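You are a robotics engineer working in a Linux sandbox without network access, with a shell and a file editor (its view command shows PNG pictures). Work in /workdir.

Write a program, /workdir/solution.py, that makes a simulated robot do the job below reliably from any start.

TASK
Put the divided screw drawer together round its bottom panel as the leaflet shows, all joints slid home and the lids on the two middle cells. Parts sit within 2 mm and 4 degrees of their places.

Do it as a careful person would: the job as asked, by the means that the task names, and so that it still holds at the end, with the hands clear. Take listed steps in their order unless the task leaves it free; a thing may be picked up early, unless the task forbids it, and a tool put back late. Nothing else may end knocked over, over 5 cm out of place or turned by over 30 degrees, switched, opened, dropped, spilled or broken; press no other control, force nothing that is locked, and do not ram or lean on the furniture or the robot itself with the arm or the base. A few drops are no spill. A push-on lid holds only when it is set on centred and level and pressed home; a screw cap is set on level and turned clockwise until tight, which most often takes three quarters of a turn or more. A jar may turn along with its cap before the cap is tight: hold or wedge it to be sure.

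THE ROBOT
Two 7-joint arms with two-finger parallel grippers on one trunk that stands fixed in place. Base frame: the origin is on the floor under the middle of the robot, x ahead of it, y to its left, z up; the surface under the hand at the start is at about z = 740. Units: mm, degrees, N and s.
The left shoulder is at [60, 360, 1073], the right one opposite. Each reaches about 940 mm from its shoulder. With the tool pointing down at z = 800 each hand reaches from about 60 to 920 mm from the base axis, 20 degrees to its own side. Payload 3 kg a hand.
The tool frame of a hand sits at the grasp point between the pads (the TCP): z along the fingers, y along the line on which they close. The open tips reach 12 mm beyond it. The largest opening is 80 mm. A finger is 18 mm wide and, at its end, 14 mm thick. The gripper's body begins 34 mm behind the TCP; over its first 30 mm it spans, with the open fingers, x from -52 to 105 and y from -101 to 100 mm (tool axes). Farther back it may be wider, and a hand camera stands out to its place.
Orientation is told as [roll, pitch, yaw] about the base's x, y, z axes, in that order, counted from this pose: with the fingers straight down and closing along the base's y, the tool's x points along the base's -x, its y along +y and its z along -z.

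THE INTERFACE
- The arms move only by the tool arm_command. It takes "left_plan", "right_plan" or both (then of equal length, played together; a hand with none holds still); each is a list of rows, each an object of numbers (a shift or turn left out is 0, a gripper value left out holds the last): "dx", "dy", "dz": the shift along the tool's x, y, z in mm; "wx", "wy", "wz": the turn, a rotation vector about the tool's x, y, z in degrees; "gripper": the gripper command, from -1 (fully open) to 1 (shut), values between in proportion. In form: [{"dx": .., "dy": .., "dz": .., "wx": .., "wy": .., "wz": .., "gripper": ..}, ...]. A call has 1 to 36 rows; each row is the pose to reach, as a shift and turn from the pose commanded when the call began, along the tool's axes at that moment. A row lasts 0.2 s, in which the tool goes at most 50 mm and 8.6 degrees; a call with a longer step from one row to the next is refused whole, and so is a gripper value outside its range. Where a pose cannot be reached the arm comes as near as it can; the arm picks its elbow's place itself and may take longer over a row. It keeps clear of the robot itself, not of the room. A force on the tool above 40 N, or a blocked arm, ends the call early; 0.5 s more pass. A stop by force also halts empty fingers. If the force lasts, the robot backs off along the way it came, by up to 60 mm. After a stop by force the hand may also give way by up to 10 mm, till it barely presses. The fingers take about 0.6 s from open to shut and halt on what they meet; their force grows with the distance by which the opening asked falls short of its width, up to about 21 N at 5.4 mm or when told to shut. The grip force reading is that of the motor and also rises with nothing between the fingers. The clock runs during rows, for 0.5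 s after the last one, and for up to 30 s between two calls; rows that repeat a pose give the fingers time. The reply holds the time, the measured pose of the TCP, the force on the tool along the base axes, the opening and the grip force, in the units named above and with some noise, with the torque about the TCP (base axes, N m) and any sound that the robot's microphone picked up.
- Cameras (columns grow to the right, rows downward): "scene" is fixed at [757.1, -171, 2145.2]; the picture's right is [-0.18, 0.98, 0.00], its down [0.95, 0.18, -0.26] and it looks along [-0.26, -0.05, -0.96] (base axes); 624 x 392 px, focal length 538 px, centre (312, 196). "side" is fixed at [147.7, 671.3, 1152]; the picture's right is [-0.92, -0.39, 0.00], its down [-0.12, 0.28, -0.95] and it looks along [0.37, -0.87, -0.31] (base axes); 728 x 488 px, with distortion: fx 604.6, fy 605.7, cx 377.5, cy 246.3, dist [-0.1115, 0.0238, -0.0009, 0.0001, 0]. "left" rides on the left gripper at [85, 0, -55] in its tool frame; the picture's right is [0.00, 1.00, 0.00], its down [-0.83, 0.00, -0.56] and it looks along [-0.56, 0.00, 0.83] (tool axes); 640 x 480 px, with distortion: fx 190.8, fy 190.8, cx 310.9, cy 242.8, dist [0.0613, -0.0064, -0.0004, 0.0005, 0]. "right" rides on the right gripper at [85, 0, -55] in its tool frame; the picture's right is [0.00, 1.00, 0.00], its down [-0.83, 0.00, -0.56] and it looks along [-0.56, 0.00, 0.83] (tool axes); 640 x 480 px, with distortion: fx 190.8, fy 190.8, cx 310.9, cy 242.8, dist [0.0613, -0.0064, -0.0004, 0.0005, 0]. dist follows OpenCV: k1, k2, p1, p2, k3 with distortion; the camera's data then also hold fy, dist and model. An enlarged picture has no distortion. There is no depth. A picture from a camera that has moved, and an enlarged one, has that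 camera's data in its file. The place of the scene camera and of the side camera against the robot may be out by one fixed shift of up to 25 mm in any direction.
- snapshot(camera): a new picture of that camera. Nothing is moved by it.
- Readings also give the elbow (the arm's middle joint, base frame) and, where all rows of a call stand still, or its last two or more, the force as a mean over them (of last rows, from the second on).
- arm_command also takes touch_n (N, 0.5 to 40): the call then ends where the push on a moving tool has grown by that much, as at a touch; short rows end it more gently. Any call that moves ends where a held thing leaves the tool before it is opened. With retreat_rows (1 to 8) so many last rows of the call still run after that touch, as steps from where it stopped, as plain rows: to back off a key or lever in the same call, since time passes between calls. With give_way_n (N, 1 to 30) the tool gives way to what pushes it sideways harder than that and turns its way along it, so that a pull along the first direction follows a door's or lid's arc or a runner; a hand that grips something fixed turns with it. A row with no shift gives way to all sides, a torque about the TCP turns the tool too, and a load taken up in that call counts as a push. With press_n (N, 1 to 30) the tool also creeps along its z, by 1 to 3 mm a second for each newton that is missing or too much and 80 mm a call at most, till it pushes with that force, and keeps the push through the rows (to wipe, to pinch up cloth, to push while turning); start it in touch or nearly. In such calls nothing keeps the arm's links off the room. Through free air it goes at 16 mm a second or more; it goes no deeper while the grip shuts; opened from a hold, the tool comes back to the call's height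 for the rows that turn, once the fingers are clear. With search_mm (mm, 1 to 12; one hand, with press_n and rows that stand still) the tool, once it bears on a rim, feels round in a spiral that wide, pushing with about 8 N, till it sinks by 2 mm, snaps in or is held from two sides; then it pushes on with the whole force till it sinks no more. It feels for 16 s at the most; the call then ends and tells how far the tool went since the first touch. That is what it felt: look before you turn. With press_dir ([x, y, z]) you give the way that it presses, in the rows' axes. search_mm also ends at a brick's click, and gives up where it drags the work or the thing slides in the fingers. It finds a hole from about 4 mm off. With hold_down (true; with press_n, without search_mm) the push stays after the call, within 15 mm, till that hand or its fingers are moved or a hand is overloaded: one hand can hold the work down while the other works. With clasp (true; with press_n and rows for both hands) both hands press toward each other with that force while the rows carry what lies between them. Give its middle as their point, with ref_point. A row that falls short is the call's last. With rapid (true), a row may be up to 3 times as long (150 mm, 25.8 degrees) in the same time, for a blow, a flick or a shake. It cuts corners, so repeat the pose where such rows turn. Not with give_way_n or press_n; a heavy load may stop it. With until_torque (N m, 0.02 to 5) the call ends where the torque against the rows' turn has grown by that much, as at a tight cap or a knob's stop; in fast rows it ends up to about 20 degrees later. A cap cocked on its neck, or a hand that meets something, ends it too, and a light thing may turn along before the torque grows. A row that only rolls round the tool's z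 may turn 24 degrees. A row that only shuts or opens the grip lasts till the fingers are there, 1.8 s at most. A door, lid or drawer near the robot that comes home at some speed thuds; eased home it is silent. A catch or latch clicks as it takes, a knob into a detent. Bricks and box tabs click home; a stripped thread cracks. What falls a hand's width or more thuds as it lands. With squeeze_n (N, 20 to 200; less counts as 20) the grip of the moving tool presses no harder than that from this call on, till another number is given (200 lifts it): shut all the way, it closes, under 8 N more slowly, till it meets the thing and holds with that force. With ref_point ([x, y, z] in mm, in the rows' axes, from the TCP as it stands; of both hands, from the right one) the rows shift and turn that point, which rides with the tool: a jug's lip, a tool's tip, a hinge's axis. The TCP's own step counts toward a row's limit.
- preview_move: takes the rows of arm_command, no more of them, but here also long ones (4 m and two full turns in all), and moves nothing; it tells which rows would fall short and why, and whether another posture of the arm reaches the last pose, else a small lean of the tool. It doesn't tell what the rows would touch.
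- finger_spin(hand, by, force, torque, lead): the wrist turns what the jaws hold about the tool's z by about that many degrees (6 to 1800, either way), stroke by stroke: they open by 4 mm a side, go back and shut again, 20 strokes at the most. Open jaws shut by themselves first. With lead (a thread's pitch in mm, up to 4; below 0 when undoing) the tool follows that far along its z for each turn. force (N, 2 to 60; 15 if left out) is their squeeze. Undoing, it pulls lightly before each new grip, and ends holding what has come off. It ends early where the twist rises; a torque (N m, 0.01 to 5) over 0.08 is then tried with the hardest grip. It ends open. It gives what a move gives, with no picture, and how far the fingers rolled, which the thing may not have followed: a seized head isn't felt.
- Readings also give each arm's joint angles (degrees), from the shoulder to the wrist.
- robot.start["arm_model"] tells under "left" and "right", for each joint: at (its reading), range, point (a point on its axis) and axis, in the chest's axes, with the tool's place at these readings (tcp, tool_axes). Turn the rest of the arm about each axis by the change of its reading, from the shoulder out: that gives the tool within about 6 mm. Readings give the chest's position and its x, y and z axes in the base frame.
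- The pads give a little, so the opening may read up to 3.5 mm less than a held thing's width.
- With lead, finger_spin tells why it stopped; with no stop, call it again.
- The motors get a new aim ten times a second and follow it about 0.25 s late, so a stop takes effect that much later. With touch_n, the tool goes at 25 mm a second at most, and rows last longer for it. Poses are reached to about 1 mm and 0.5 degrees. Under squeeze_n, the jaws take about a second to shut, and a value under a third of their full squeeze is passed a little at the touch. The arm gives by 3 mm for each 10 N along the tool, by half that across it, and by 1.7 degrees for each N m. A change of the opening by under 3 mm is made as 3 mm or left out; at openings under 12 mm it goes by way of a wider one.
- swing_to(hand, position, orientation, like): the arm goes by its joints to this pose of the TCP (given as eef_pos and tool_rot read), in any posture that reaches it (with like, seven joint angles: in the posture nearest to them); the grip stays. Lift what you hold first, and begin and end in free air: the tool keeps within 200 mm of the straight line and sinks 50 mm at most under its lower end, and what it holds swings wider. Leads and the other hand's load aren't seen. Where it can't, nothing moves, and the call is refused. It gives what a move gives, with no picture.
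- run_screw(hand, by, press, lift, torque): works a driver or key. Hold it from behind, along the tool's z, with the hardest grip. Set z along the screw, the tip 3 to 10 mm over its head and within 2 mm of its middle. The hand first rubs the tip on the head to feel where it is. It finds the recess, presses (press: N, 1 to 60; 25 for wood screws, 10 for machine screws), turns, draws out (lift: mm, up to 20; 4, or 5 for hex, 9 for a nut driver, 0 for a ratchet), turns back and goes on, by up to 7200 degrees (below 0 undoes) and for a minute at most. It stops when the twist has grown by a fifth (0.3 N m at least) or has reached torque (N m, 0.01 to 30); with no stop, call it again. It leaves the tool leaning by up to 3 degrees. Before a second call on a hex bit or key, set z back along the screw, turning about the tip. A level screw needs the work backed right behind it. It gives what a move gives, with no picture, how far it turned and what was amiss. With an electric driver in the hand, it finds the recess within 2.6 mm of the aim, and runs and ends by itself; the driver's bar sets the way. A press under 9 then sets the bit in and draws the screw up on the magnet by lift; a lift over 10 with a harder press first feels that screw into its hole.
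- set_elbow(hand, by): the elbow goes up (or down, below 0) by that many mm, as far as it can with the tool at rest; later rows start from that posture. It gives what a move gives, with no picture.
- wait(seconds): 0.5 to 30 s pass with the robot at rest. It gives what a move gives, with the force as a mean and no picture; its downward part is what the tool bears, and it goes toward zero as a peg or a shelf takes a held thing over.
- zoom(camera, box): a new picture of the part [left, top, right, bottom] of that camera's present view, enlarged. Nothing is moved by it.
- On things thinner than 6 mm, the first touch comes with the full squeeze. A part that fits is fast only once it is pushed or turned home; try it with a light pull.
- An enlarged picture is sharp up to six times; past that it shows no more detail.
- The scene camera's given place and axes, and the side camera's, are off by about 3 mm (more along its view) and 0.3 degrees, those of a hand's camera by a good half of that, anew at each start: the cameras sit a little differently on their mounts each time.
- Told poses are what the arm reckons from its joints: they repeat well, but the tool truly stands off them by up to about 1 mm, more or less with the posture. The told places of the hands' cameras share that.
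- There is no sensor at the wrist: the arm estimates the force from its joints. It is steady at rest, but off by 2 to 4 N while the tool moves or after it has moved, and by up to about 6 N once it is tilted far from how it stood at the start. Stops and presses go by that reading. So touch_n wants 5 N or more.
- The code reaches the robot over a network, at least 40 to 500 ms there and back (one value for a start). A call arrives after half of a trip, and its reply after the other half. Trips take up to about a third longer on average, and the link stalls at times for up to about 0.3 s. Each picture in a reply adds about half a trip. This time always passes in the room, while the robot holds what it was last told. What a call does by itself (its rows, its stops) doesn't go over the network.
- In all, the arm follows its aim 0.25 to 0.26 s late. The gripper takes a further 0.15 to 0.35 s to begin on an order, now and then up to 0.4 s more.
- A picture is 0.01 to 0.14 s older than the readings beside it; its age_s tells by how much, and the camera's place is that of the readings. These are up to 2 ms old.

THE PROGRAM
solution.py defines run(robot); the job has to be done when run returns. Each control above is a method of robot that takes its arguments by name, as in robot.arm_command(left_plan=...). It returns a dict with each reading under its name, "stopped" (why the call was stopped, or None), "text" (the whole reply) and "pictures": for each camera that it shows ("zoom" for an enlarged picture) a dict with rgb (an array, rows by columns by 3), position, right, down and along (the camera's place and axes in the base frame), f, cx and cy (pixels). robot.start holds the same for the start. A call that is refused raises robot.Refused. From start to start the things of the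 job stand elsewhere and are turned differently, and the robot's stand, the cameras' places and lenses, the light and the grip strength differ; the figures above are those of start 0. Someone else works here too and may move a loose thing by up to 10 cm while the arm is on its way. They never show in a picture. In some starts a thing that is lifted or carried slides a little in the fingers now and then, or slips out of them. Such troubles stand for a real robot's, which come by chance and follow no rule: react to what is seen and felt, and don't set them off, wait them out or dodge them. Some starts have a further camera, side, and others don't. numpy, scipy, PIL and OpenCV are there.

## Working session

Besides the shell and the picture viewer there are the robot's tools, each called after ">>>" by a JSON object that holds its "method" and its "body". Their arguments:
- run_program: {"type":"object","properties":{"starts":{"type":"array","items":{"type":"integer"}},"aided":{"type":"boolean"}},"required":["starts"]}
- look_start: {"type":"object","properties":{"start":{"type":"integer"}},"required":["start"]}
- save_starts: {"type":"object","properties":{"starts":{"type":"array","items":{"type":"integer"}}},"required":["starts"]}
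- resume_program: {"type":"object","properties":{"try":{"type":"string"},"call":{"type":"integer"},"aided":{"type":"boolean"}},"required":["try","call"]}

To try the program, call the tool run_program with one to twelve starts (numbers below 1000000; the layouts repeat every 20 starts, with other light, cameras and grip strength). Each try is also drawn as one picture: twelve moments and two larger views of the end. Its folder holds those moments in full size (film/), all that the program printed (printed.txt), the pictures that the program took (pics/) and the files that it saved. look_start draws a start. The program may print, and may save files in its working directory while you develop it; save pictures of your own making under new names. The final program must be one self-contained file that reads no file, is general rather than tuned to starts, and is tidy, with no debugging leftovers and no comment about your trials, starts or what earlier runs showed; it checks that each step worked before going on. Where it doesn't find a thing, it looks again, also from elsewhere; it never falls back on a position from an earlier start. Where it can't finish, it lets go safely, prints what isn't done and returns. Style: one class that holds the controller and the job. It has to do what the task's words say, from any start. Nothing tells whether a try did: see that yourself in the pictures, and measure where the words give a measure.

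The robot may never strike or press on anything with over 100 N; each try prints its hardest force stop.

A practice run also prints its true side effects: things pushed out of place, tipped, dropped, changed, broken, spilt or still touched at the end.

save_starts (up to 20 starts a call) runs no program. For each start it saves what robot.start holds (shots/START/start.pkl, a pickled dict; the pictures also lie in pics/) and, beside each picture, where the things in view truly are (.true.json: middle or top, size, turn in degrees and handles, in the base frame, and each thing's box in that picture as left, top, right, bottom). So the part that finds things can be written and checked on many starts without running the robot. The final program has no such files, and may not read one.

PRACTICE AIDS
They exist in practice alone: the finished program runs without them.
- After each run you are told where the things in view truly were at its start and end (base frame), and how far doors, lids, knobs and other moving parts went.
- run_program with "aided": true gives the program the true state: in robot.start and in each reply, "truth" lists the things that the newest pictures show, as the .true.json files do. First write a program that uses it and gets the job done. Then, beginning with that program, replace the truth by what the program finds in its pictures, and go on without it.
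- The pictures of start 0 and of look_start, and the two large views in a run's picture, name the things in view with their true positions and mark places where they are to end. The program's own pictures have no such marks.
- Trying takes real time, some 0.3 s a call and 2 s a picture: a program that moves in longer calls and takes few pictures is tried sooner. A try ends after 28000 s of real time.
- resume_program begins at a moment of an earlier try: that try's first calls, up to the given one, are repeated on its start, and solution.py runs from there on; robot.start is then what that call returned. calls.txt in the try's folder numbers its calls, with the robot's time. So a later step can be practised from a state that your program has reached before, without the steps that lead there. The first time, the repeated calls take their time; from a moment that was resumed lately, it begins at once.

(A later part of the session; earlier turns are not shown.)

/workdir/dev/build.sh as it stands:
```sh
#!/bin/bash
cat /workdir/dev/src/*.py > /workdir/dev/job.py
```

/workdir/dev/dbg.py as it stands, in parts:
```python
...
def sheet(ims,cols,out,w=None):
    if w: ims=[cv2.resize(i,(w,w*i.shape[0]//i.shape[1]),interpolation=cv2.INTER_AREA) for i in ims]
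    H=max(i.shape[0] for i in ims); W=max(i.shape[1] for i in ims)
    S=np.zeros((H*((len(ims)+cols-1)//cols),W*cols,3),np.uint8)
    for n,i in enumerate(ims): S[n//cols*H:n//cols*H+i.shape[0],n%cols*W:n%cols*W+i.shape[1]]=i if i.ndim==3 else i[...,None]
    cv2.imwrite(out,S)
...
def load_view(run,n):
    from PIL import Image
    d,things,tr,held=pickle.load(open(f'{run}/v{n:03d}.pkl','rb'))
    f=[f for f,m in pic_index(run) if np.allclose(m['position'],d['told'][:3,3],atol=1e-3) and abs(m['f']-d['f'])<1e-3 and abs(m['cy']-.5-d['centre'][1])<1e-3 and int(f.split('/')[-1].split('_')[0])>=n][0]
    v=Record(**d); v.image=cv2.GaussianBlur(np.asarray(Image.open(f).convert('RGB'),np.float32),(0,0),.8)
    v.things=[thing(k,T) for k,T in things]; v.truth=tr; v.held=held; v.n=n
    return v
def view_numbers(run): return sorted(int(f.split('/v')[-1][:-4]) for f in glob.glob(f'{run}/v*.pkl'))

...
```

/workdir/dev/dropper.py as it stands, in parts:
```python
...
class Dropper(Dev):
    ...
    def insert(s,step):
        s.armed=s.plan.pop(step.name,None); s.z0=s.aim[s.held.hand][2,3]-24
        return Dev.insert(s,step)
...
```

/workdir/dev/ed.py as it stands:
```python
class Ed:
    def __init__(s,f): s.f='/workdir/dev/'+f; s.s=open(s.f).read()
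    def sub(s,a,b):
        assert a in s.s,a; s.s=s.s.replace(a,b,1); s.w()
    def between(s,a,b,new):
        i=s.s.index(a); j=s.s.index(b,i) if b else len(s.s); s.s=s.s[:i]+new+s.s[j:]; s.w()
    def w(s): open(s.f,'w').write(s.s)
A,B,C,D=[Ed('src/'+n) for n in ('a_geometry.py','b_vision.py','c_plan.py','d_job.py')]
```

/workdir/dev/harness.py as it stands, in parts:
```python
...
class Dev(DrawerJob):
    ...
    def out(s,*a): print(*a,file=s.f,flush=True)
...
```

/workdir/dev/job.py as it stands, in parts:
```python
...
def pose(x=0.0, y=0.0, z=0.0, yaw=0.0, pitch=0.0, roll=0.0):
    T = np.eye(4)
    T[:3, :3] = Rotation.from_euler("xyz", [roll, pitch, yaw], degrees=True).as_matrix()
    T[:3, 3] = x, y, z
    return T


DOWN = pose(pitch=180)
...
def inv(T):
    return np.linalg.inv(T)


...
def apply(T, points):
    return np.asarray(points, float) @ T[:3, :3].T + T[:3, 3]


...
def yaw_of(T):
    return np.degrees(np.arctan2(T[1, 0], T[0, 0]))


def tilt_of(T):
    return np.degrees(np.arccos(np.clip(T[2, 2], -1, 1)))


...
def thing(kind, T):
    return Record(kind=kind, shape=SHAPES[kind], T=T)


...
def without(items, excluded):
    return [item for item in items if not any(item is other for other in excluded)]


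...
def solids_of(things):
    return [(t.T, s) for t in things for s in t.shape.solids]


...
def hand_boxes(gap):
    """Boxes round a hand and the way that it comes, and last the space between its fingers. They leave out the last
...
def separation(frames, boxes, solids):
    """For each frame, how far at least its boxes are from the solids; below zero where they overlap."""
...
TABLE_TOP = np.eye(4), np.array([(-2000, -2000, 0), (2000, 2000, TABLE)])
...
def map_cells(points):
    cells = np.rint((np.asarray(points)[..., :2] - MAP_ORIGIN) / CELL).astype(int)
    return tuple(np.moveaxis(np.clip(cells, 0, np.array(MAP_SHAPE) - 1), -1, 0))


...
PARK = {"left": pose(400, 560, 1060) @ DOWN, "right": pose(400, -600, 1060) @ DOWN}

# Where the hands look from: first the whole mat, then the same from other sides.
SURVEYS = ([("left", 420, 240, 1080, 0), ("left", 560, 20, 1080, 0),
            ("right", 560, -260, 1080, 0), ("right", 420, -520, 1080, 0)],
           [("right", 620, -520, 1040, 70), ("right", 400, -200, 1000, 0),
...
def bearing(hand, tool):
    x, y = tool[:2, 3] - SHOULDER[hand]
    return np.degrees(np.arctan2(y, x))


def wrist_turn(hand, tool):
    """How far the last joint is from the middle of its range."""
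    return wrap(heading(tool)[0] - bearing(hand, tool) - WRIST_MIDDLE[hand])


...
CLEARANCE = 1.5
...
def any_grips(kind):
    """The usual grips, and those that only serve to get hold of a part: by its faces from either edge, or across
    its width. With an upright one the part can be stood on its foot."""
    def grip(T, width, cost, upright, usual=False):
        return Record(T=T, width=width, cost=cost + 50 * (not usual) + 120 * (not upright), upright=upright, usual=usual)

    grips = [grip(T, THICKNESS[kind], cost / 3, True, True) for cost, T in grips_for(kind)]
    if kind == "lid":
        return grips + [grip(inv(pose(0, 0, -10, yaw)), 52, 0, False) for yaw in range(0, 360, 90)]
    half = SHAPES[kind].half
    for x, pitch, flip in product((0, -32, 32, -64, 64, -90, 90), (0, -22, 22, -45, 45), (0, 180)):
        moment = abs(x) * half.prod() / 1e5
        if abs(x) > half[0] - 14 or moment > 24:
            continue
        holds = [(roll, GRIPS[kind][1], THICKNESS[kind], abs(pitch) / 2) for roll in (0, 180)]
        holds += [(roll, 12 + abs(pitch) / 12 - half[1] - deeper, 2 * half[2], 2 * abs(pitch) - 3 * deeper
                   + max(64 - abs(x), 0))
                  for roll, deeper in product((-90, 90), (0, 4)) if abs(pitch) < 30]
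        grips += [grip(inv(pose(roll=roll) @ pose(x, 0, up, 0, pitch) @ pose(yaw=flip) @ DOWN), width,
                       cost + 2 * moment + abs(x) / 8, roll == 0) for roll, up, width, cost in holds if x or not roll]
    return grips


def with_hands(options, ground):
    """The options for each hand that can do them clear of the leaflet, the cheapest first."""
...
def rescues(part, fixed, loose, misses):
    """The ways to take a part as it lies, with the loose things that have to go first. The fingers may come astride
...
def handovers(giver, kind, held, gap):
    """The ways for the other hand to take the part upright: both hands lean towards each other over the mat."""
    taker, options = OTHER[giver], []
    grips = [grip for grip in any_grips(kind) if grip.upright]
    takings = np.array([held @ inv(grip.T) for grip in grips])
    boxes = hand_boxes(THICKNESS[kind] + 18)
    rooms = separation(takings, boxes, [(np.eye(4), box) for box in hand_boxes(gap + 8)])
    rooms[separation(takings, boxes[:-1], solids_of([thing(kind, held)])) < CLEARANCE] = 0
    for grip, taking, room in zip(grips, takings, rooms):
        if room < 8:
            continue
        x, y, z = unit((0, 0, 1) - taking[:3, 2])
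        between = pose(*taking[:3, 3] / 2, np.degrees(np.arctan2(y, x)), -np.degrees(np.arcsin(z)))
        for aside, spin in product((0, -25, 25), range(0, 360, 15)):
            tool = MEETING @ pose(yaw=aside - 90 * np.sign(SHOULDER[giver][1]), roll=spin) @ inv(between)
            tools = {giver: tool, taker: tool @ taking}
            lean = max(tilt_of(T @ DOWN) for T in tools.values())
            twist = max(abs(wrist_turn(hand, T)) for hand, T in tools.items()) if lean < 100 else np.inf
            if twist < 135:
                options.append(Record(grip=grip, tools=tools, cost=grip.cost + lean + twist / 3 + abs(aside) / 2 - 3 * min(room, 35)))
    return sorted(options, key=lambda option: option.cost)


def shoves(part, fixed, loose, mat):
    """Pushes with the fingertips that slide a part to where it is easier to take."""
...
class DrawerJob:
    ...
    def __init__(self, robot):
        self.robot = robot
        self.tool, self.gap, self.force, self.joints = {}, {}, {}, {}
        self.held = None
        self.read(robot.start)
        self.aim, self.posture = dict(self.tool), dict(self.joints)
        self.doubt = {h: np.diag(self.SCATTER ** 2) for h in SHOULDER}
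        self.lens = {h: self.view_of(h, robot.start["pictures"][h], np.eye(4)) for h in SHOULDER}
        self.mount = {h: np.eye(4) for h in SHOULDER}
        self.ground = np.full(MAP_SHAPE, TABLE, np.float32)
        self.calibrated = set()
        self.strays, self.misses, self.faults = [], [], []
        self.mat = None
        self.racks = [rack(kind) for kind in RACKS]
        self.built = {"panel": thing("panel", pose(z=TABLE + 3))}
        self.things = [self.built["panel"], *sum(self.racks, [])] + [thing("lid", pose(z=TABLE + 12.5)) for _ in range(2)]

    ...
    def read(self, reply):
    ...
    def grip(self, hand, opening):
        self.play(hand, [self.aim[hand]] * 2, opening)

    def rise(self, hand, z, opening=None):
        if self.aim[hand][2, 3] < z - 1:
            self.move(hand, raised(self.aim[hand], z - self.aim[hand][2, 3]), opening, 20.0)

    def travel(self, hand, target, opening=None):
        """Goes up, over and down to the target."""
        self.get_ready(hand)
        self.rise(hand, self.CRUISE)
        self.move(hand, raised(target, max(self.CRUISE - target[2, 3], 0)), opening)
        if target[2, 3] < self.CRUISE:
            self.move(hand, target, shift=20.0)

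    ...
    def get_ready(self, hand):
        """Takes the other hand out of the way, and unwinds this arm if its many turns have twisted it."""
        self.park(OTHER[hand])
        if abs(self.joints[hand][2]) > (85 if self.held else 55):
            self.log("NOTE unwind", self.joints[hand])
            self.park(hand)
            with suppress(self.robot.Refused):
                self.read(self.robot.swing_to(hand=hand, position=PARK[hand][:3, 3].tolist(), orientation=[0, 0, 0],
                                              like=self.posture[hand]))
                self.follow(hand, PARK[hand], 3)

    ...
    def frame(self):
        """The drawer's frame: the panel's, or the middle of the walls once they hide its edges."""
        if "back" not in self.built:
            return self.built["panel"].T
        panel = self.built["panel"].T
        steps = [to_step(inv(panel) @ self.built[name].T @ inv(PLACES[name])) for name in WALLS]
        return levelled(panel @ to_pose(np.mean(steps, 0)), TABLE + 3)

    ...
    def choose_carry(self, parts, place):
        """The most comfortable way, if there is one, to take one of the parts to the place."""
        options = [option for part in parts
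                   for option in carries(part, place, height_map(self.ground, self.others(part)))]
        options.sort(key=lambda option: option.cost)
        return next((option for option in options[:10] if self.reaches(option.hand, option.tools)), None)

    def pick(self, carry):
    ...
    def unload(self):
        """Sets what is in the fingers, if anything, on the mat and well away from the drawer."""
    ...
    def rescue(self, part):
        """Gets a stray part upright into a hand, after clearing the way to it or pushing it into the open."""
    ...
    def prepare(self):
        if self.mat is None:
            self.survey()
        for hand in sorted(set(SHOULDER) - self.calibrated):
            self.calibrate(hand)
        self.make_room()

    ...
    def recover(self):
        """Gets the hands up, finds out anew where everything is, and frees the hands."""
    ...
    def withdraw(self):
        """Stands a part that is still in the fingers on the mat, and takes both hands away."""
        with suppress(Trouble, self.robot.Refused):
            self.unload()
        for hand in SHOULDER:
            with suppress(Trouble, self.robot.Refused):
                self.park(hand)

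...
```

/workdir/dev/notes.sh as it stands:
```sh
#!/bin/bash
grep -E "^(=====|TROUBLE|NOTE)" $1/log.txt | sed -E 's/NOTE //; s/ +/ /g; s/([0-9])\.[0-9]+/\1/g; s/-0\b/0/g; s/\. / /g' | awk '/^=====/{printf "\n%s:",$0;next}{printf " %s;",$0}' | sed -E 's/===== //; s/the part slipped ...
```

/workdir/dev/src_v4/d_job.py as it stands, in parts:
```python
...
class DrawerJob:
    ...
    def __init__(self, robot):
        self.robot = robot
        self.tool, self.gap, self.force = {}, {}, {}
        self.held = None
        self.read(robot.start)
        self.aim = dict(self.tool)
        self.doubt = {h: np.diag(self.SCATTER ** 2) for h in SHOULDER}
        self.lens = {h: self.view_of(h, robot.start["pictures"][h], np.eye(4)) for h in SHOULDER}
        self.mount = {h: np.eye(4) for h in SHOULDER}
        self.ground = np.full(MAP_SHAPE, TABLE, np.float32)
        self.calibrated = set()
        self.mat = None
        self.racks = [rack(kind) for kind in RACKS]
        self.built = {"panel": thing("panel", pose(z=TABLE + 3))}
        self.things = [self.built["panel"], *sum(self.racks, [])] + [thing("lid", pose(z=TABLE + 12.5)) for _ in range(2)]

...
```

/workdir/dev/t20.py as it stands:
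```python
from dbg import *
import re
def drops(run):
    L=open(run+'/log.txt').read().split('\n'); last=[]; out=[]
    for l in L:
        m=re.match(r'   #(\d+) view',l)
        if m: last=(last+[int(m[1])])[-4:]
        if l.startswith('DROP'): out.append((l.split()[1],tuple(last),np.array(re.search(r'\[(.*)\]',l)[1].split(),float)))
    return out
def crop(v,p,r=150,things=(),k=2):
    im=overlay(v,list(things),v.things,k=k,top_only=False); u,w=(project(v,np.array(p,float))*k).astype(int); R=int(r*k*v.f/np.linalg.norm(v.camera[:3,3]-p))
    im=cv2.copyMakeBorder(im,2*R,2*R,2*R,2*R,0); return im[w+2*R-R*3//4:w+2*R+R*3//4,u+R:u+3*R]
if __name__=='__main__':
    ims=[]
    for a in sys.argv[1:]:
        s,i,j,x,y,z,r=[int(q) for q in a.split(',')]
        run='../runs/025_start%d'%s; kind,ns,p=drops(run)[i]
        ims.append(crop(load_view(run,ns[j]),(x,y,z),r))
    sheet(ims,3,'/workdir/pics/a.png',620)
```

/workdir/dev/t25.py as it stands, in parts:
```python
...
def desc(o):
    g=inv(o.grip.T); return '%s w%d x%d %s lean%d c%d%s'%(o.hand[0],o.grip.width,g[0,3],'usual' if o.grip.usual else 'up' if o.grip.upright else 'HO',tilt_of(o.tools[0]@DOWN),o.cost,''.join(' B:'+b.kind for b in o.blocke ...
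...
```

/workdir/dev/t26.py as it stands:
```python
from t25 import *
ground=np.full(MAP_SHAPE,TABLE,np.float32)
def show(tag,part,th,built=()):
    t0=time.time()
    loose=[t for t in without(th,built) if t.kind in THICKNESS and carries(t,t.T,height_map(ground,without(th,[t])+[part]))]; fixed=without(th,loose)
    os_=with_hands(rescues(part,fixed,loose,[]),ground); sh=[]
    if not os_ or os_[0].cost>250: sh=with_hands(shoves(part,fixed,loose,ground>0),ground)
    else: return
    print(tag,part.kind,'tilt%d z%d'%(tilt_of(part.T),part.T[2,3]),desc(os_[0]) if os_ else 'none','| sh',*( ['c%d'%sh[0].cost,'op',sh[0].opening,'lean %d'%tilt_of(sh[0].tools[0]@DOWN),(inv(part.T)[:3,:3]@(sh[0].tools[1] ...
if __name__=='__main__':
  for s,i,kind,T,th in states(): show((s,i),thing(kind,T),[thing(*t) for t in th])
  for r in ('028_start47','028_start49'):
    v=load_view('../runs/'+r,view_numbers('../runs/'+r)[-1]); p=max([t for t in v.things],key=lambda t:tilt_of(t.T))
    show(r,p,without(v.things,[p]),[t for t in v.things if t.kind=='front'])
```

>>> {"method": "run_program", "body": {"starts": [47,49,51], "aided": true}}

```text
start 47: the program ran to its end; ended at 1090 s after 560 calls; force stops 0; side effects: none; picture: runs/032_start47/film.png
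truly, at the start (base frame, mm): drawer bottom panel middle [527.0, -54.0, 743.0], turned 97.0 degrees; walnut drawer front middle [579.0, -390.0, 784.0], turned -110.0 degrees; drawer back middle [634.0, -410.0, 784.0], turned 70.0 degrees; dovetailed drawer side middle [585.0, 228.0, 784.0], turned 110.0 degrees; long divider middle [470.0, -351.0, 771.0], turned -110.0 degrees; walnut cell lid middle [356.0, -90.0, 752.0], turned -120.0 degrees; dovetailed drawer side middle [640.0, 248.0, 784.0], turned 110.0 degrees; long divider middle [525.0, -371.0, 771.0], turned -110.0 degrees; walnut cell lid middle [340.0, -206.0, 752.0], turned 11.0 degrees; short divider middle [422.0, 169.0, 771.0], turned -70.0 degrees; short divider middle [477.0, 188.0, 771.0], turned -70.0 degrees; short divider middle [531.0, 208.0, 771.0], turned -70.0 degrees; five-slot stand middle [531.0, 208.0, 752.0], turned -70.0 degrees; screw drawer leaflet middle [865.0, -176.0, 873.0], turned -91.0 degrees; four-slot stand middle [552.0, -380.0, 752.0], turned -110.0 degrees; hold-down arm middle [464.0, 748.0, 768.0], turned -90.0 degrees
truly, at the end (base frame, mm): drawer bottom panel middle [527.0, -54.0, 743.0], turned 97.0 degrees; walnut drawer front middle [443.0, -64.0, 776.0], turned -83.0 degrees; drawer back middle [611.0, -44.0, 776.0], turned 97.0 degrees; dovetailed drawer side middle [541.0, -162.0, 776.0], turned 7.0 degrees; long divider middle [554.0, -51.0, 769.0], turned -83.0 degrees; walnut cell lid middle [524.0, -28.0, 797.0], turned -173.0 degrees; dovetailed drawer side middle [514.0, 54.0, 776.0], turned -173.0 degrees; long divider middle [501.0, -57.0, 769.0], turned -83.0 degrees; walnut cell lid middle [532.0, -81.0, 797.0], turned -83.0 degrees;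 short divider middle [534.0, -107.0, 769.0], turned -173.0 degrees; short divider middle [528.0, -54.0, 769.0], turned -173.0 degrees; short divider middle [521.0, -2.0, 769.0], turned 7.0 degrees; hold-down arm middle [392.0, 748.0, 768.0], turned -90.0 degrees; hold-down arm middle [464.0, 748.0, 768.0], turned -90.0 degrees; clamp board middle [500.0, 755.0, 747.0], turned -90.0 degrees; stop block middle [536.0, 785.0, 760.0], turned -90.0 degrees
left side: the part slipped out of the fingers
back: the part slipped out of the fingers
short divider 1: the part slipped out of the fingers
lid 2: the part slipped out of the fingers
The drawer is put together.

start 49: the program ran to its end; ended at 1546 s after 733 calls; force stops 0; side effects: none; picture: runs/032_start49/film.png
truly, at the start (base frame, mm): drawer bottom panel middle [527.0, -126.0, 743.0], turned 19.0 degrees; walnut drawer front middle [458.0, -405.0, 784.0], turned -80.0 degrees; drawer back middle [515.0, -395.0, 784.0], turned 100.0 degrees; dovetailed drawer side middle [635.0, 146.0, 784.0], turned 106.0 degrees; long divider middle [344.0, -426.0, 771.0], turned -80.0 degrees; walnut cell lid middle [343.0, -117.0, 752.0], turned -133.0 degrees; dovetailed drawer side middle [690.0, 162.0, 784.0], turned 106.0 degrees; long divider middle [401.0, -416.0, 771.0], turned -80.0 degrees; walnut cell lid middle [343.0, -209.0, 752.0], turned 108.0 degrees; short divider middle [467.0, 99.0, 771.0], turned -74.0 degrees; short divider middle [523.0, 115.0, 771.0], turned -74.0 degrees; short divider middle [579.0, 131.0, 771.0], turned -74.0 degrees; five-slot stand middle [579.0, 131.0, 752.0], turned -74.0 degrees; screw drawer leaflet middle [828.0, -287.0, 873.0], turned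 -86.0 degrees; four-slot stand middle [430.0, -410.0, 752.0], turned -80.0 degrees
truly, at the end (base frame, mm): drawer bottom panel middle [524.0, -122.0, 743.0], turned 18.0 degrees; walnut drawer front middle [498.0, -42.0, 776.0], turned -162.0 degrees; drawer back middle [549.0, -202.0, 776.0], turned 18.0 degrees; dovetailed drawer side middle [419.0, -155.0, 776.0], turned -72.0 degrees; long divider middle [531.0, -147.0, 769.0], turned -162.0 degrees; walnut cell lid middle [362.0, -127.0, 753.0], turned 75.0 degrees; dovetailed drawer side middle [628.0, -88.0, 776.0], turned 108.0 degrees; long divider middle [515.0, -96.0, 769.0], turned -162.0 degrees; walnut cell lid middle [549.0, -114.0, 797.0], turned -162.0 degrees; short divider middle [473.0, -138.0, 769.0], turned -72.0 degrees; short divider middle [523.0, -122.0, 769.0], turned -72.0 degrees; short divider middle [574.0, -106.0, 769.0], turned -72.0 degrees; hold-down arm middle [392.0, 649.0, 768.0], turned -90.0 degrees; hold-down arm middle [464.0, 649.0, 768.0], turned -90.0 degrees; clamp board middle [500.0, 655.0, 747.0], turned -90.0 degrees; stop block middle [536.0, 685.0, 760.0], turned -90.0 degrees
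left side: the part slipped out of the fingers
short divider 2: the part slipped out of the fingers
short divider 3: the part slipped out of the fingers
lid 2: the part slipped out of the fingers
lid 2: no hand gets at the fallen lid
lid 2: no hand gets at the fallen lid
lid 2: no hand gets at the fallen lid
lid 2: no hand gets at the fallen lid
lid 2: no hand gets at the fallen lid
lid 2: no hand gets at the fallen lid
lid 2: no hand gets at the fallen lid
lid 2: no hand gets at the fallen lid
lid 2: no hand gets at the fallen lid
lid 2: no hand gets at the fallen lid
Not done: lid 2

start 51: the program ran to its end; ended at 1166 s after 649 calls; force stops 0; side effects: none; picture: runs/032_start51/film.png
truly, at the start (base frame, mm): drawer bottom panel middle [555.0, -24.0, 743.0], turned -35.0 degrees; walnut drawer front middle [652.0, -442.0, 784.0], turned -116.0 degrees; drawer back middle [704.0, -467.0, 784.0], turned 64.0 degrees; dovetailed drawer side middle [593.0, 216.0, 784.0], turned 76.0 degrees; long divider middle [547.0, -392.0, 771.0], turned -116.0 degrees; walnut cell lid middle [361.0, -92.0, 752.0], turned 145.0 degrees; dovetailed drawer side middle [650.0, 203.0, 784.0], turned 76.0 degrees; long divider middle [600.0, -417.0, 771.0], turned -116.0 degrees; walnut cell lid middle [370.0, -232.0, 752.0], turned 139.0 degrees; short divider middle [424.0, 257.0, 771.0], turned -104.0 degrees; short divider middle [481.0, 244.0, 771.0], turned -104.0 degrees; short divider middle [537.0, 230.0, 771.0], turned -104.0 degrees; five-slot stand middle [537.0, 230.0, 752.0], turned -104.0 degrees; hold-down arm middle [464.0, 748.0, 768.0], turned -90.0 degrees; hold-down arm middle [392.0, 748.0, 768.0], turned -90.0 degrees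; clamp board middle [500.0, 755.0, 747.0], turned -90.0 degrees
truly, at the end (base frame, mm): drawer bottom panel middle [556.0, -25.0, 743.0], turned -35.0 degrees; walnut drawer front middle [509.0, -95.0, 776.0], turned -35.0 degrees; drawer back middle [605.0, 44.0, 776.0], turned 145.0 degrees; dovetailed drawer side middle [647.0, -87.0, 776.0], turned 55.0 degrees; long divider middle [573.0, -4.0, 769.0], turned -34.0 degrees; walnut cell lid middle [579.0, -41.0, 797.0], turned 146.0 degrees; dovetailed drawer side middle [467.0, 36.0, 776.0], turned -125.0 degrees; long divider middle [542.0, -48.0, 769.0], turned -34.0 degrees; walnut cell lid middle [536.0, -10.0, 797.0], turned 55.0 degrees; short divider middle [601.0, -56.0, 769.0], turned -125.0 degrees; short divider middle [557.0, -26.0, 769.0], turned 55.0 degrees; short divider middle [514.0, 4.0, 769.0], turned -125.0 degrees; hold-down arm middle [392.0, 748.0, 768.0], turned -90.0 degrees; hold-down arm middle [464.0, 748.0, 768.0], turned -90.0 degrees; clamp board middle [500.0, 755.0, 747.0], turned -90.0 degrees; backer insert middle [608.0, 755.0, 760.0], turned -86.0 degrees
short divider 2: the part slipped out of the fingers
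short divider 3: the part slipped out of the fingers
long divider 1: the part slipped out of the fingers
lid 1: the part slipped out of the fingers
The drawer is put together.
```

```bash
cd /workdir; for r in runs/032_*; do echo $r; dev/notes.sh $r | cut -c1-900 | awk '!s[$0]++'; done
```

```text
runs/032_start47
 plan {'short divider 1': 'lift', 'left side': 'lift', 'back': 'lift', 'lid 2': 'lift'};
left side: DROP side (641 249 889 | y110 p0 r0); TROUBLE slip; hunt side (618 242 785 | y110 p0 r-52); truth err [1 1 0.] tilt 52;
left side: cost 348; shove left (652 150 795 | y-159 p0 r-180) (610 262 795 | y-159 p0 r-180) 0; hunt side (581 353 769 | y110 p8 r-65); truth err [ 1 1 0.] tilt 65; cost 101; take left 12 (10 0 26 | y0 p0 r180) usual 36 44; depth [0 0 0 ];
back: DROP back (636 -409 889 | y70 p0 r0); TROUBLE slip; hunt back (609 -399 771 | y70 p0 r-89); truth err [ 2 0 -1.] tilt 90;
back: cost 171; take right 72 (-64 0 0 | y-180 p0 r90) 0 80; depth [0 0 1]; hand over (25 0 26 | y0 p0 r180) (425 -8 990 | y180 p0 r135) (514 8 1009 | y0 p0 r135); unwind [127, -35, -93, 136, 7, 18, -160];
short divider 1: DROP short (530 208 881 | y-69 p0 r0); TROUBLE slip; hunt short (530 206 770 | y-69 p0 r0); truth err [ 1 1 0.] tilt 0;
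short divider 1: cost -68; take left 6 (-10 0 17 | y180 p0 r180) usual 0 22; depth [ 0 0 0];
lid 2: DROP lid (340 -206 866 | y11 p0 r0); TROUBLE slip; hunt lid (343 -204 751 | y10 p0 r0); truth err [ 1 1 0.] tilt 0;
lid 2: unwind [39, -55, -59, 143, -46, 78, 8]; cost -52; take left 13 (0 0 12 | y90 p0 r180) usual 0 29; depth [ 0 0 0];

runs/032_start49
 plan {'lid 2': 'carry', 'short divider 2': 'lift', 'short divider 3': 'lift', 'left side': 'lift'};
left side: DROP side (691 162 888 | y105 p0 r0); TROUBLE slip; hunt side (669 156 785 | y105 p0 r-52); truth err [1 0 0.] tilt 52;
left side: cost 355; shove left (695 62 795 | y-164 p0 r-180) (663 177 795 | y-164 p0 r-180) 0; hunt side (640 270 770 | y106 p8 r-64); truth err [ 1 0 0.] tilt 65; cost 94; take left 12 (10 0 26 | y0 p0 r180) usual 35 44; depth [ 0 0 0];
short divider 2: DROP short (521 114 897 | y-73 p0 r0); TROUBLE slip; hunt short (521 114 770 | y-73 p0 r0); truth err [ 1 1 0.] tilt 0;
short divider 2: cost -71; take left 6 (-10 0 17 | y180 p0 r180) usual 0 22; depth [0 0 0];
short divider 3: DROP short (466 97 897 | y-73 p0 r0); TROUBLE slip; hunt short (466 97 770 | y-73 p0 r0); truth err [ 2 0 0.] tilt 0;
short divider 3: cost -67; take left 6 (-10 0 17 | y180 p0 r180) usual 0 22; depth [0 0 0]; close up;
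long divider 2: unwind [-21, 0, 59, 137, 1, 43, -70];
lid 2: DROP lid (468 -128 901 | y23 p0 r0); TROUBLE slip; hunt lid (358 -179 751 | y72 p0 r-145); truth err [ 1 0 -1.] tilt 145;
lid 2: TROUBLE no hand gets at the fallen lid; unwind [41, -59, -59, 142, -48, 81, 9]; hunt lid (358 -179 753 | y72 p0 r-146); truth err [ 1 0 0.] tilt 145;
lid 2: unwind [39, -56, -59, 143, -46, 79, 7]; cost 1185; shove left (343 -227 760 | y162 p0 r165) (355 -188 760 | y162 p0 r165) 0; unwind [-1, 46, 75, 101, -47, 71, -151]; hunt lid (355 -155 752 | y-14 p0 r146); truth err [ 1 0 0.] tilt 146; cost 1189; shove left (343 -199 768 | y164 p0 r165) (354 -161 768 | y164 p0 r165) 0; hunt lid (362 -127 753 | y-15 p0 r146); truth err [ 0 -1 0.] tilt 146; TROUBLE no hand gets at the fallen lid; hunt lid (362 -127 753 | y-15 p0 r146); truth err [ 0 -1 0.] tilt 146;
lid 2: TROUBLE no hand gets at the fallen lid; hunt lid (362 -128 753 | y-105 p-33 r179); truth err [ 0 -1 0.] tilt 146;
lid 2: TROUBLE no hand gets at the fallen lid; unwind [34, -50, -56, 143, -41, 74, 3]; hunt lid (362 -128 753 | y164 p0 r-146); truth err [ 0 -1 0.] tilt 146;
lid 2: TROUBLE no hand gets at the fallen lid; unwind [35, -50, -56, 143, -42, 74, 4]; hunt lid (362 -127 753 | y164 p0 r-146); truth err [ 0 -1 0.] tilt 146;
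lid 2: TROUBLE no hand gets at the fallen lid; unwind [35, -51, -57, 143, -42, 75, 4]; hunt lid (362 -128 753 | y-105 p-33 r-179); truth err [ 0 -1 1.] tilt 146;
lid 2: TROUBLE no hand gets at the fallen lid; hunt lid (362 -128 753 | y-105 p-33 r-179); truth err [ 0 -1 1.] tilt 146;
lid 2: TROUBLE no hand gets at the fallen lid; unwind [32, -48, -55, 144, -39, 72, 2]; hunt lid (362 -128 753 | y-105 p-33 r-179); truth err [ 0 -1 0.] tilt 146;
lid 2: TROUBLE no hand gets at the fallen lid; hunt lid (362 -127 753 | y164 p0 r-146); truth err [ 0 -1 0.] tilt 146;
lid 2: TROUBLE no hand gets at the fallen lid;

runs/032_start51
 plan {'long divider 1': 'lift', 'short divider 3': 'carry', 'short divider 2': 'lift', 'lid 1': 'lift'};
short divider 2: DROP short (477 242 897 | y-103 p0 r0); TROUBLE slip; hunt short (478 243 770 | y-103 p0 r0); truth err [-1 -1 -1.] tilt 0;
short divider 2: cost -59; take left 6 (-10 0 17 | y180 p0 r180) usual 0 22; depth [0 0 0];
short divider 3: DROP short (534 56 897 | y-117 p0 r0); TROUBLE slip; hunt short (486 139 758 | y-123 p9 r86); truth err [-1 0 0.] tilt 87;
short divider 3: cost 163; take left 46 (-64 9 0 | y180 p0 r-90) 10 62; depth [ 0 0 0 ]; hand over (35 0 17 | y0 p0 r180) (420 9 997 | y-180 p0 r-135) (519 -9 1002 | y0 p0 r-135); unwind [126, -49, -95, 135, -23, 18, -139];
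long divider 1: DROP long (597 -416 881 | y-115 p0 r0); TROUBLE slip; unwind [48, 19, -57, 130, 25, 42, -91]; hunt long (596 -416 770 | y-115 p0 r3); truth err [-2 0 -1.] tilt 4;
long divider 1: cost -61; take right 6 (34 0 17 | y0 p0 r180) usual 3 22; depth [0 0 0];
lid 1: DROP lid (369 -231 866 | y49 p0 r0); TROUBLE slip; hunt lid (369 -230 752 | y49 p0 r0); truth err [-1 -1 0.] tilt 0;
lid 1: unwind [34, -50, -56, 143, -41, 74, 4]; cost -50; take left 13 (0 0 12 | y0 p0 r180) usual 0 29; depth [ 0 0 0];
```

```bash
cd /workdir/dev && python3 - <<'E'
from ed import *
D.sub("self.aim, self.posture = dict(self.tool), dict(self.joints)","self.aim = dict(self.tool)")
D.sub('''                self.read(self.robot.swing_to(hand=hand, position=PARK[hand][:3, 3].tolist(), orientation=[0, 0, 0],
                                              like=self.posture[hand]))
''','''                self.read(self.robot.swing_to(hand=hand, position=PARK[hand][:3, 3].tolist(), orientation=[0, 0, 0],
                                              like=PARKED_JOINTS))
''')
C.sub('''@ DOWN}

# Where the hands look''','''@ DOWN}
PARKED_JOINTS = [-32, -30, 0, 145, 0, 60, -30]

# Where the hands look''')
C.sub("        return grips + [grip(inv(pose(0, 0, -10, yaw)), 52, 0, False) for yaw in range(0, 360, 90)]",
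"""        return grips + [grip(inv(pose(0, 0, -4, yaw, pitch) @ pose(z=-5)), 52, 0, False)
                        for yaw, pitch in product(range(0, 360, 90), range(-75, 76, 15))]""")
E
./build.sh; cat > t27.py <<'E'
from t26 import *
def state(run,n):
    v=load_view(run,n); p=max([t for t in v.things],key=lambda t:tilt_of(t.T)); th=without(v.things,[p]); return p,th
run='../runs/032_start49'
ns=view_numbers(run); seen=[]
for n in ns[-60:]:
    p,th=state(run,n)
    if tilt_of(p.T)>30 and not any(np.linalg.norm(p.T[:3,3]-q)<5 for q in seen):
        seen.append(p.T[:3,3]); os_=with_hands(rescues(p,th,[],[]),ground); print(n,fmt(p.T),len(os_),desc(os_[0]) if os_ else '')
        if os_:
            o=os_[0]; hs=handovers(o.hand,'lid',o.grip.T,52); print(fmt(inv(o.grip.T)),len(hs),[(fmt(inv(h.grip.T)),[(int(tilt_of(T@DOWN)),int(wrist_turn(k,T))) for k,T in h.tools.items()]) for h in hs[:2]])
        show(n,p,th,th)
E
OMP_NUM_THREADS=1 python3 t27.py
```

```text
595 (362.33 -127.87 753.08 | y-15.29 p-0.54 r146.71) 0 
595 lid tilt146 z753 none | sh none 0.6s
```

```bash
cd /workdir/dev && sed -i 's/ns\[-60:\]/ns[-130:]/' t27.py && OMP_NUM_THREADS=1 python3 t27.py; python3 - <<'E'
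from t20 import *
run='../runs/032_start49'; ns=view_numbers(run)
L=open(run+'/log.txt').read().split('\n'); last=[]; out=[]
for l in L:
    m=re.match(r'   #(\d+) view',l)
    if m: last=(last+[int(m[1])])[-4:]
    if l.startswith('NOTE hunt lid'): out.append(tuple(last))
print(out[:3])
sheet([crop(load_view(run,n),(358,-179,752),110) for n in out[0][:3]],3,'/workdir/pics/a.png',500)
E
```

```text
524 (358.74 -179.10 751.85 | y72.66 p-0.86 r-145.65) 0 
524 lid tilt145 z751 none | sh none 0.8s
561 (370.76 -140.94 753.58 | y72.86 p-0.31 r-146.53) 0 
561 lid tilt146 z753 none | sh none 0.5s
578 (366.77 -116.76 753.02 | y-14.92 p-0.30 r146.84) 0 
578 lid tilt146 z753 none | sh none 0.6s
587 (362.23 -127.94 753.10 | y-15.23 p-0.40 r146.66) 0 
587 lid tilt146 z753 none | sh none 0.6s
[(516, 518, 520, 522), (535, 537, 539, 541), (561, 565, 567, 569)]
```

View /workdir/pics/a.png

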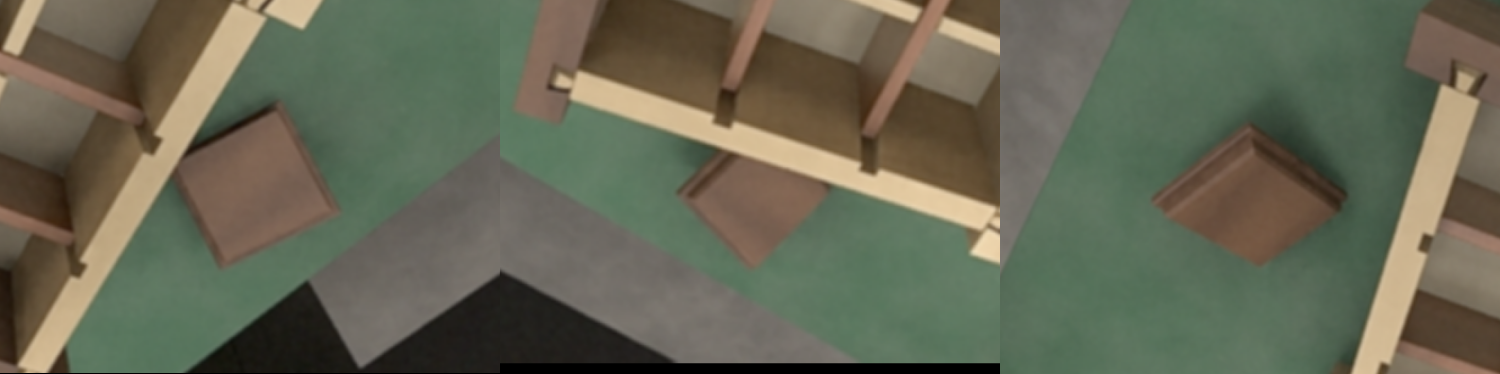

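```bash
cd /workdir/dev && python3 - <<'E'
from ed import *
C.between('def shoves(','','''def shoves(part, fixed, loose, mat):
    """Pushes with the fingertips that slide a part to where it is easier to take."""
    box, solids, options = part.shape.solids[0], solids_of(fixed + loose), []
    corners = apply(part.T, list(product(*box.T)))
    for turn in range(0, 360, 30 if part.kind == "lid" else 90):
        way = pose(yaw=yaw_of(part.T) + turn)
        behind = corners @ way[:3, 0]
        face = pose(*corners[behind < behind.min() + 12].mean(0)) @ way
        slides = np.array([pose(*x * way[:3, 0]) for x in range(0, 180, 20)])
        rooms = separation(slides @ part.T, box[None], solids)

        @cache
        def outlook(k):
            moved = thing(part.kind, pose(*(20 * k - 12) * way[:3, 0]) @ part.T)
            if not mat[map_cells(apply(moved.T, part.shape.corners))].all():
                return np.inf
            return min([option.cost for option in rescues(moved, fixed, loose, [])],
                       default=900 - 3 * min(rooms[k], 100) if rooms[k] > rooms[0] + 3 else np.inf)

        for lean, spin, depth in product((0, 15, 32), range(0, 360, 90), (2, 8)):
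            opening = 0 if spin % 180 else 50 if turn % 180 and part.kind != "lid" else 14
            start = face @ pose(-8, 0, lean / 12 - depth, 0, -lean) @ pose(-14 if spin % 180 else -9, 0, 12, spin) @ DOWN
            free = separation(slides @ start, hand_boxes(opening), solids + [TABLE_TOP]) > CLEARANCE
            free &= (rooms > min(rooms[0], 0) - 2) & (separation(start[None], hand_boxes(opening), [(part.T, box)]) > 0)
            options += [Record(grip=None, tools=(start, slides[k] @ start), opening=opening,
                               cost=200 + 12 * k + lean - depth + 30 * (not opening) + outlook(k))
                        for k in (2, 3, 4, 6, 8) if free[:k + 1].all()]
    return [option for option in options if np.isfinite(option.cost)]
''')
E
./build.sh; export OMP_NUM_THREADS=1; python3 t27.py; python3 t26.py
```

```text
524 (358.74 -179.10 751.85 | y72.66 p-0.86 r-145.65) 0 
524 lid tilt145 z751 none | sh c388 op 14 lean 0 [-35.  16. -12.] 1.4s
561 (370.76 -140.94 753.58 | y72.86 p-0.31 r-146.53) 0 
561 lid tilt146 z753 none | sh c1138 op 0 lean 0 [-35.  17. -11.] 1.4s
578 (366.77 -116.76 753.02 | y-14.92 p-0.30 r146.84) 0 
578 lid tilt146 z753 none | sh none 1.3s
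587 (362.23 -127.94 753.10 | y-15.23 p-0.40 r146.66) 0 
587 lid tilt146 z753 none | sh none 1.3s
(41, 1) side tilt59 z782 l w72 x64 HO lean30 c429 B:side op80 | sh c316 op 14 lean 0 [-120.   -0.    0.] 2.9s
(41, 3) long tilt90 z766 r w46 x-64 HO lean0 c317 B:long op62 | sh c371 op 0 lean 0 [-60.  -0.   0.] 4.6s
(44, 0) long tilt89 z767 r w46 x90 HO lean0 c521 B:long B:front op62 | sh c393 op 0 lean 0 [-80.   0.   0.] 3.2s
(46, 0) back tilt52 z784 none | sh c376 op 0 lean 0 [160.  -0.   0.] 2.6s
(46, 4) long tilt89 z767 none | sh c404 op 0 lean 0 [-80.  -0.   0.] 2.9s
(48, 1) short tilt89 z767 l w46 x-64 HO lean0 c507 B:short B:side op62 | sh c378 op 0 lean 0 [-60.  -0.  -0.] 2.4s
028_start47 side tilt32 z786 none | sh c244 op 14 lean 0 [-120.   -0.   -0.] 2.5s
028_start49 side tilt32 z786 none | sh c255 op 14 lean 0 [80.  0.  0.] 2.6s
```

```bash
cd /workdir/dev && cat >> dropper.py <<'E'
class Tosser(Dropper):
    """drops parts on the mat in odd attitudes and takes them up again"""
    def toss(s,kinds):
        s.prepare()
        for kind in kinds:
            s.out('=====',kind)
            try:
                parts=[t for t in s.things if t.kind==kind]; s.rng.shuffle(parts)
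                c=next(c for c in (s.choose_carry([p],p.T) for p in parts) if c); s.pick(c); h=c.hand
                s.rise(h,915); p=s.frame()[:2,3]+(s.rng.uniform(-60,60),s.rng.uniform(-60,60))
                T=pose(*p,s.rng.uniform(860,900),bearing(h,pose(*p))+s.rng.uniform(-60,60))@pose(roll=s.rng.choice((-1,1))*s.rng.uniform(20,55),pitch=s.rng.uniform(-30,0)*(kind=='lid'))@DOWN
                s.travel(h,T); part=s.held.part; s.held=None; s.grip(h,40); s.strays.append(part)
                s.out('NOTE DROP',kind,fmt(part.T))
            except Trouble as e: s.out('TROUBLE',e)
            for k in range(4):
                try:
                    s.recover()
                    while s.strays: s.unload(); s.rescue(s.strays[0])
                    s.unload(); break
                except (Trouble,s.robot.Refused) as e: s.out('TROUBLE',e)
            else: break
        s.withdraw()
E
cat > t28.py <<'E'
from t25 import *
for g in any_grips('lid'):
    if not g.upright and abs(inv(g.T)[1,1]-1)<.01:
        hs=handovers('left','lid',g.T,52); print(fmt(inv(g.T)),len(hs),[(fmt(inv(h.grip.T)),[(int(tilt_of(T@DOWN)),int(wrist_turn(k,T))) for k,T in h.tools.items()]) for h in hs[:1]])
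E
OMP_NUM_THREADS=1 python3 t28.py
```

```text
(4.83 0.00 -5.29 | y0.00 p-75.00 r0.00) 0 []
(4.33 0.00 -6.50 | y0.00 p-60.00 r0.00) 0 []
(3.54 0.00 -7.54 | y0.00 p-45.00 r0.00) 0 []
(2.50 0.00 -8.33 | y0.00 p-30.00 r0.00) 0 []
(1.29 0.00 -8.83 | y0.00 p-15.00 r0.00) 0 []
(0.00 0.00 -9.00 | y0.00 p0.00 r0.00) 0 []
(-1.29 0.00 -8.83 | y0.00 p15.00 r0.00) 0 []
(-2.50 0.00 -8.33 | y0.00 p30.00 r0.00) 0 []
(-3.54 0.00 -7.54 | y0.00 p45.00 r0.00) 0 []
(-4.33 0.00 -6.50 | y0.00 p60.00 r0.00) 0 []
(-4.83 0.00 -5.29 | y0.00 p75.00 r0.00) 0 []
```

```bash
cd /workdir/dev && python3 - <<'E'
from ed import *
C.sub("for box in hand_boxes(gap + 8)])","for box in hand_boxes(gap + 8)[:-1]])")
E
./build.sh; OMP_NUM_THREADS=1 python3 t28.py; cat > ../solution.py <<'E'
import sys; sys.path.insert(0,'/workdir/dev')
from dropper import *
def run(robot): Tosser(robot).toss(['lid','short','lid','long','lid','side','lid','front'])
E
```

```text
(4.83 0.00 -5.29 | y0.00 p-75.00 r0.00) 0 []
(4.33 0.00 -6.50 | y0.00 p-60.00 r0.00) 32 [('(0.00 0.00 14.80 | y45.00 p-28.00 r180.00)', [(74, 114), (74, -81)])]
(3.54 0.00 -7.54 | y0.00 p-45.00 r0.00) 188 [('(0.00 0.00 12.00 | y90.00 p0.00 r180.00)', [(78, 133), (78, -43)])]
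(2.50 0.00 -8.33 | y0.00 p-30.00 r0.00) 323 [('(0.00 0.00 12.00 | y90.00 p0.00 r180.00)', [(97, 69), (97, 20)])]
(1.29 0.00 -8.83 | y0.00 p-15.00 r0.00) 449 [('(0.00 0.00 12.00 | y90.00 p0.00 r180.00)', [(95, 45), (95, 43)])]
(0.00 0.00 -9.00 | y0.00 p0.00 r0.00) 574 [('(-0.00 -0.00 12.00 | y-90.00 p0.00 r180.00)', [(90, -49), (89, -40)])]
(-1.29 0.00 -8.83 | y0.00 p15.00 r0.00) 485 [('(-0.00 -0.00 12.00 | y-90.00 p0.00 r180.00)', [(84, -44), (84, -45)])]
(-2.50 0.00 -8.33 | y0.00 p30.00 r0.00) 462 [('(-0.00 -0.00 12.00 | y-90.00 p0.00 r180.00)', [(79, -39), (79, -50)])]
(-3.54 0.00 -7.54 | y0.00 p45.00 r0.00) 526 [('(-0.00 -0.00 12.00 | y-90.00 p0.00 r180.00)', [(70, -24), (70, -65)])]
(-4.33 0.00 -6.50 | y0.00 p60.00 r0.00) 375 [('(-0.00 -0.00 12.00 | y-90.00 p0.00 r180.00)', [(61, -13), (61, -76)])]
(-4.83 0.00 -5.29 | y0.00 p75.00 r0.00) 76 [('(-0.00 -0.00 12.00 | y-90.00 p0.00 r180.00)', [(53, -11), (53, -78)])]
```

```bash
cd /workdir/dev && python3 - <<'E'
from ed import *
C.sub("range(-75, 76, 15))]","range(-45, 76, 15))]")
E
./build.sh
```

```text
(no output)
```

>>> {"method": "run_program", "body": {"starts": [41,53,55], "aided": true}}

```text
start 41: the program ran to its end; ended at 1772 s after 665 calls; force stops 0; side effects: none; picture: runs/033_start41/film.png
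truly, at the start (base frame, mm): drawer bottom panel middle [577.0, -205.0, 743.0], turned 127.0 degrees; walnut drawer front middle [561.0, -596.0, 784.0], turned -102.0 degrees; drawer back middle [618.0, -608.0, 784.0], turned 78.0 degrees; dovetailed drawer side middle [528.0, 79.0, 784.0], turned 89.0 degrees; long divider middle [448.0, -572.0, 771.0], turned -102.0 degrees; walnut cell lid middle [376.0, -195.0, 752.0], turned 13.0 degrees; dovetailed drawer side middle [586.0, 79.0, 784.0], turned 89.0 degrees; long divider middle [504.0, -584.0, 771.0], turned -102.0 degrees; walnut cell lid middle [456.0, -393.0, 752.0], turned -35.0 degrees; short divider middle [354.0, 82.0, 771.0], turned -91.0 degrees; short divider middle [412.0, 81.0, 771.0], turned -91.0 degrees; short divider middle [470.0, 80.0, 771.0], turned -91.0 degrees; screw drawer leaflet middle [866.0, -161.0, 873.0], turned -93.0 degrees; five-slot stand middle [470.0, 80.0, 752.0], turned -91.0 degrees; four-slot stand middle [533.0, -590.0, 752.0], turned -102.0 degrees
truly, at the end (base frame, mm): drawer bottom panel middle [579.0, -205.0, 743.0], turned 127.0 degrees; walnut drawer front middle [478.0, 200.0, 776.0], turned -1.0 degrees; drawer back middle [618.0, -608.0, 784.0], turned 78.0 degrees; dovetailed drawer side middle [339.0, -100.0, 776.0], turned 89.0 degrees; long divider middle [759.0, 220.0, 763.0], turned -179.0 degrees; walnut cell lid middle [759.0, -482.0, 752.0], turned -84.0 degrees; dovetailed drawer side middle [477.0, 259.0, 776.0], turned -179.0 degrees; long divider middle [504.0, -584.0, 771.0], turned -102.0 degrees; walnut cell lid middle [399.0, -422.0, 752.0], turned -112.0 degrees; short divider middle [739.0, 78.0, 763.0], turned -155.0 degrees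; short divider middle [412.0, 81.0, 771.0], turned -91.0 degrees; short divider middle [470.0, 80.0, 771.0], turned -91.0 degrees; hold-down arm middle [392.0, 598.0, 768.0], turned -90.0 degrees; hold-down arm middle [464.0, 598.0, 768.0], turned -90.0 degrees; clamp board middle [500.0, 605.0, 747.0], turned -90.0 degrees; stop block middle [536.0, 635.0, 760.0], turned -90.0 degrees

start 53: the program ran to its end; ended at 1234 s after 519 calls; force stops 0; side effects: none; picture: runs/033_start53/film.png
truly, at the start (base frame, mm): drawer bottom panel middle [504.0, -189.0, 743.0], turned -126.0 degrees; walnut drawer front middle [472.0, -381.0, 784.0], turned -99.0 degrees; drawer back middle [529.0, -390.0, 784.0], turned 81.0 degrees; dovetailed drawer side middle [497.0, 140.0, 784.0], turned 72.0 degrees; long divider middle [358.0, -362.0, 771.0], turned -99.0 degrees; walnut cell lid middle [360.0, 10.0, 752.0], turned -85.0 degrees; dovetailed drawer side middle [553.0, 122.0, 784.0], turned 72.0 degrees; long divider middle [415.0, -372.0, 771.0], turned -99.0 degrees; walnut cell lid middle [280.0, -440.0, 752.0], turned -4.0 degrees; short divider middle [332.0, 194.0, 771.0], turned -108.0 degrees; short divider middle [387.0, 176.0, 771.0], turned -108.0 degrees; short divider middle [442.0, 158.0, 771.0], turned -108.0 degrees; five-slot stand middle [442.0, 158.0, 752.0], turned -108.0 degrees; screw drawer leaflet middle [802.0, 8.0, 873.0], turned -93.0 degrees; four-slot stand middle [443.0, -376.0, 752.0], turned -99.0 degrees
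truly, at the end (base frame, mm): drawer bottom panel middle [455.0, -110.0, 743.0], turned -118.0 degrees; walnut drawer front middle [461.0, 420.0, 776.0], turned 0.0 degrees; drawer back middle [526.0, -390.0, 784.0], turned 80.0 degrees; dovetailed drawer side middle [743.0, -319.0, 776.0], turned 179.0 degrees; long divider middle [420.0, 340.0, 763.0], turned 180.0 degrees; walnut cell lid middle [302.0, 81.0, 752.0], turned 132.0 degrees; dovetailed drawer side middle [552.0, 122.0, 784.0], turned 72.0 degrees; long divider middle [411.0, -371.0, 771.0], turned -100.0 degrees; walnut cell lid middle [361.0, -580.0, 752.0], turned 90.0 degrees; short divider middle [681.0, 321.0, 763.0], turned 0.0 degrees; short divider middle [387.0, 176.0, 771.0], turned -108.0 degrees; short divider middle [442.0, 158.0, 771.0], turned -108.0 degrees; hold-down arm middle [414.0, 749.0, 768.0], turned -90.0 degrees; hold-down arm middle [342.0, 749.0, 768.0], turned -90.0 degrees; clamp board middle [450.0, 755.0, 747.0], turned -90.0 degrees; four-slot stand middle [440.0, -376.0, 752.0], turned -100.0 degrees

start 55: the program ran to its end; ended at 1086 s after 443 calls; force stops 0; side effects: none; picture: runs/033_start55/film.png
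truly, at the start (base frame, mm): drawer bottom panel middle [544.0, -266.0, 743.0], turned -92.0 degrees; walnut drawer front middle [616.0, -590.0, 784.0], turned -119.0 degrees; drawer back middle [666.0, -618.0, 784.0], turned 61.0 degrees; dovetailed drawer side middle [563.0, 47.0, 784.0], turned 72.0 degrees; long divider middle [514.0, -534.0, 771.0], turned -119.0 degrees; walnut cell lid middle [350.0, -157.0, 752.0], turned 125.0 degrees; dovetailed drawer side middle [618.0, 29.0, 784.0], turned 72.0 degrees; long divider middle [565.0, -562.0, 771.0], turned -119.0 degrees; walnut cell lid middle [397.0, -533.0, 752.0], turned -13.0 degrees; short divider middle [398.0, 102.0, 771.0], turned -108.0 degrees; short divider middle [453.0, 83.0, 771.0], turned -108.0 degrees; short divider middle [508.0, 65.0, 771.0], turned -108.0 degrees; five-slot stand middle [508.0, 65.0, 752.0], turned -108.0 degrees; screw drawer leaflet middle [839.0, -126.0, 873.0], turned -87.0 degrees; four-slot stand middle [590.0, -576.0, 752.0], turned -119.0 degrees
truly, at the end (base frame, mm): drawer bottom panel middle [544.0, -266.0, 743.0], turned -92.0 degrees; walnut drawer front middle [341.0, -222.0, 776.0], turned -89.0 degrees; drawer back middle [663.0, -622.0, 784.0], turned 61.0 degrees; dovetailed drawer side middle [563.0, 47.0, 784.0], turned 72.0 degrees; long divider middle [513.0, -534.0, 771.0], turned -119.0 degrees; walnut cell lid middle [821.0, -461.0, 752.0], turned -78.0 degrees; dovetailed drawer side middle [461.0, 220.0, 776.0], turned 1.0 degrees; long divider middle [701.0, 219.0, 763.0], turned 1.0 degrees; walnut cell lid middle [397.0, -533.0, 752.0], turned -13.0 degrees; short divider middle [460.0, 279.0, 763.0], turned 0.0 degrees;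 short divider middle [453.0, 83.0, 771.0], turned -108.0 degrees; short divider middle [508.0, 65.0, 771.0], turned -108.0 degrees; hold-down arm middle [392.0, 598.0, 768.0], turned -90.0 degrees; hold-down arm middle [464.0, 598.0, 768.0], turned -90.0 degrees; clamp board middle [500.0, 605.0, 747.0], turned -90.0 degrees; stop block middle [536.0, 635.0, 760.0], turned -90.0 degrees
```

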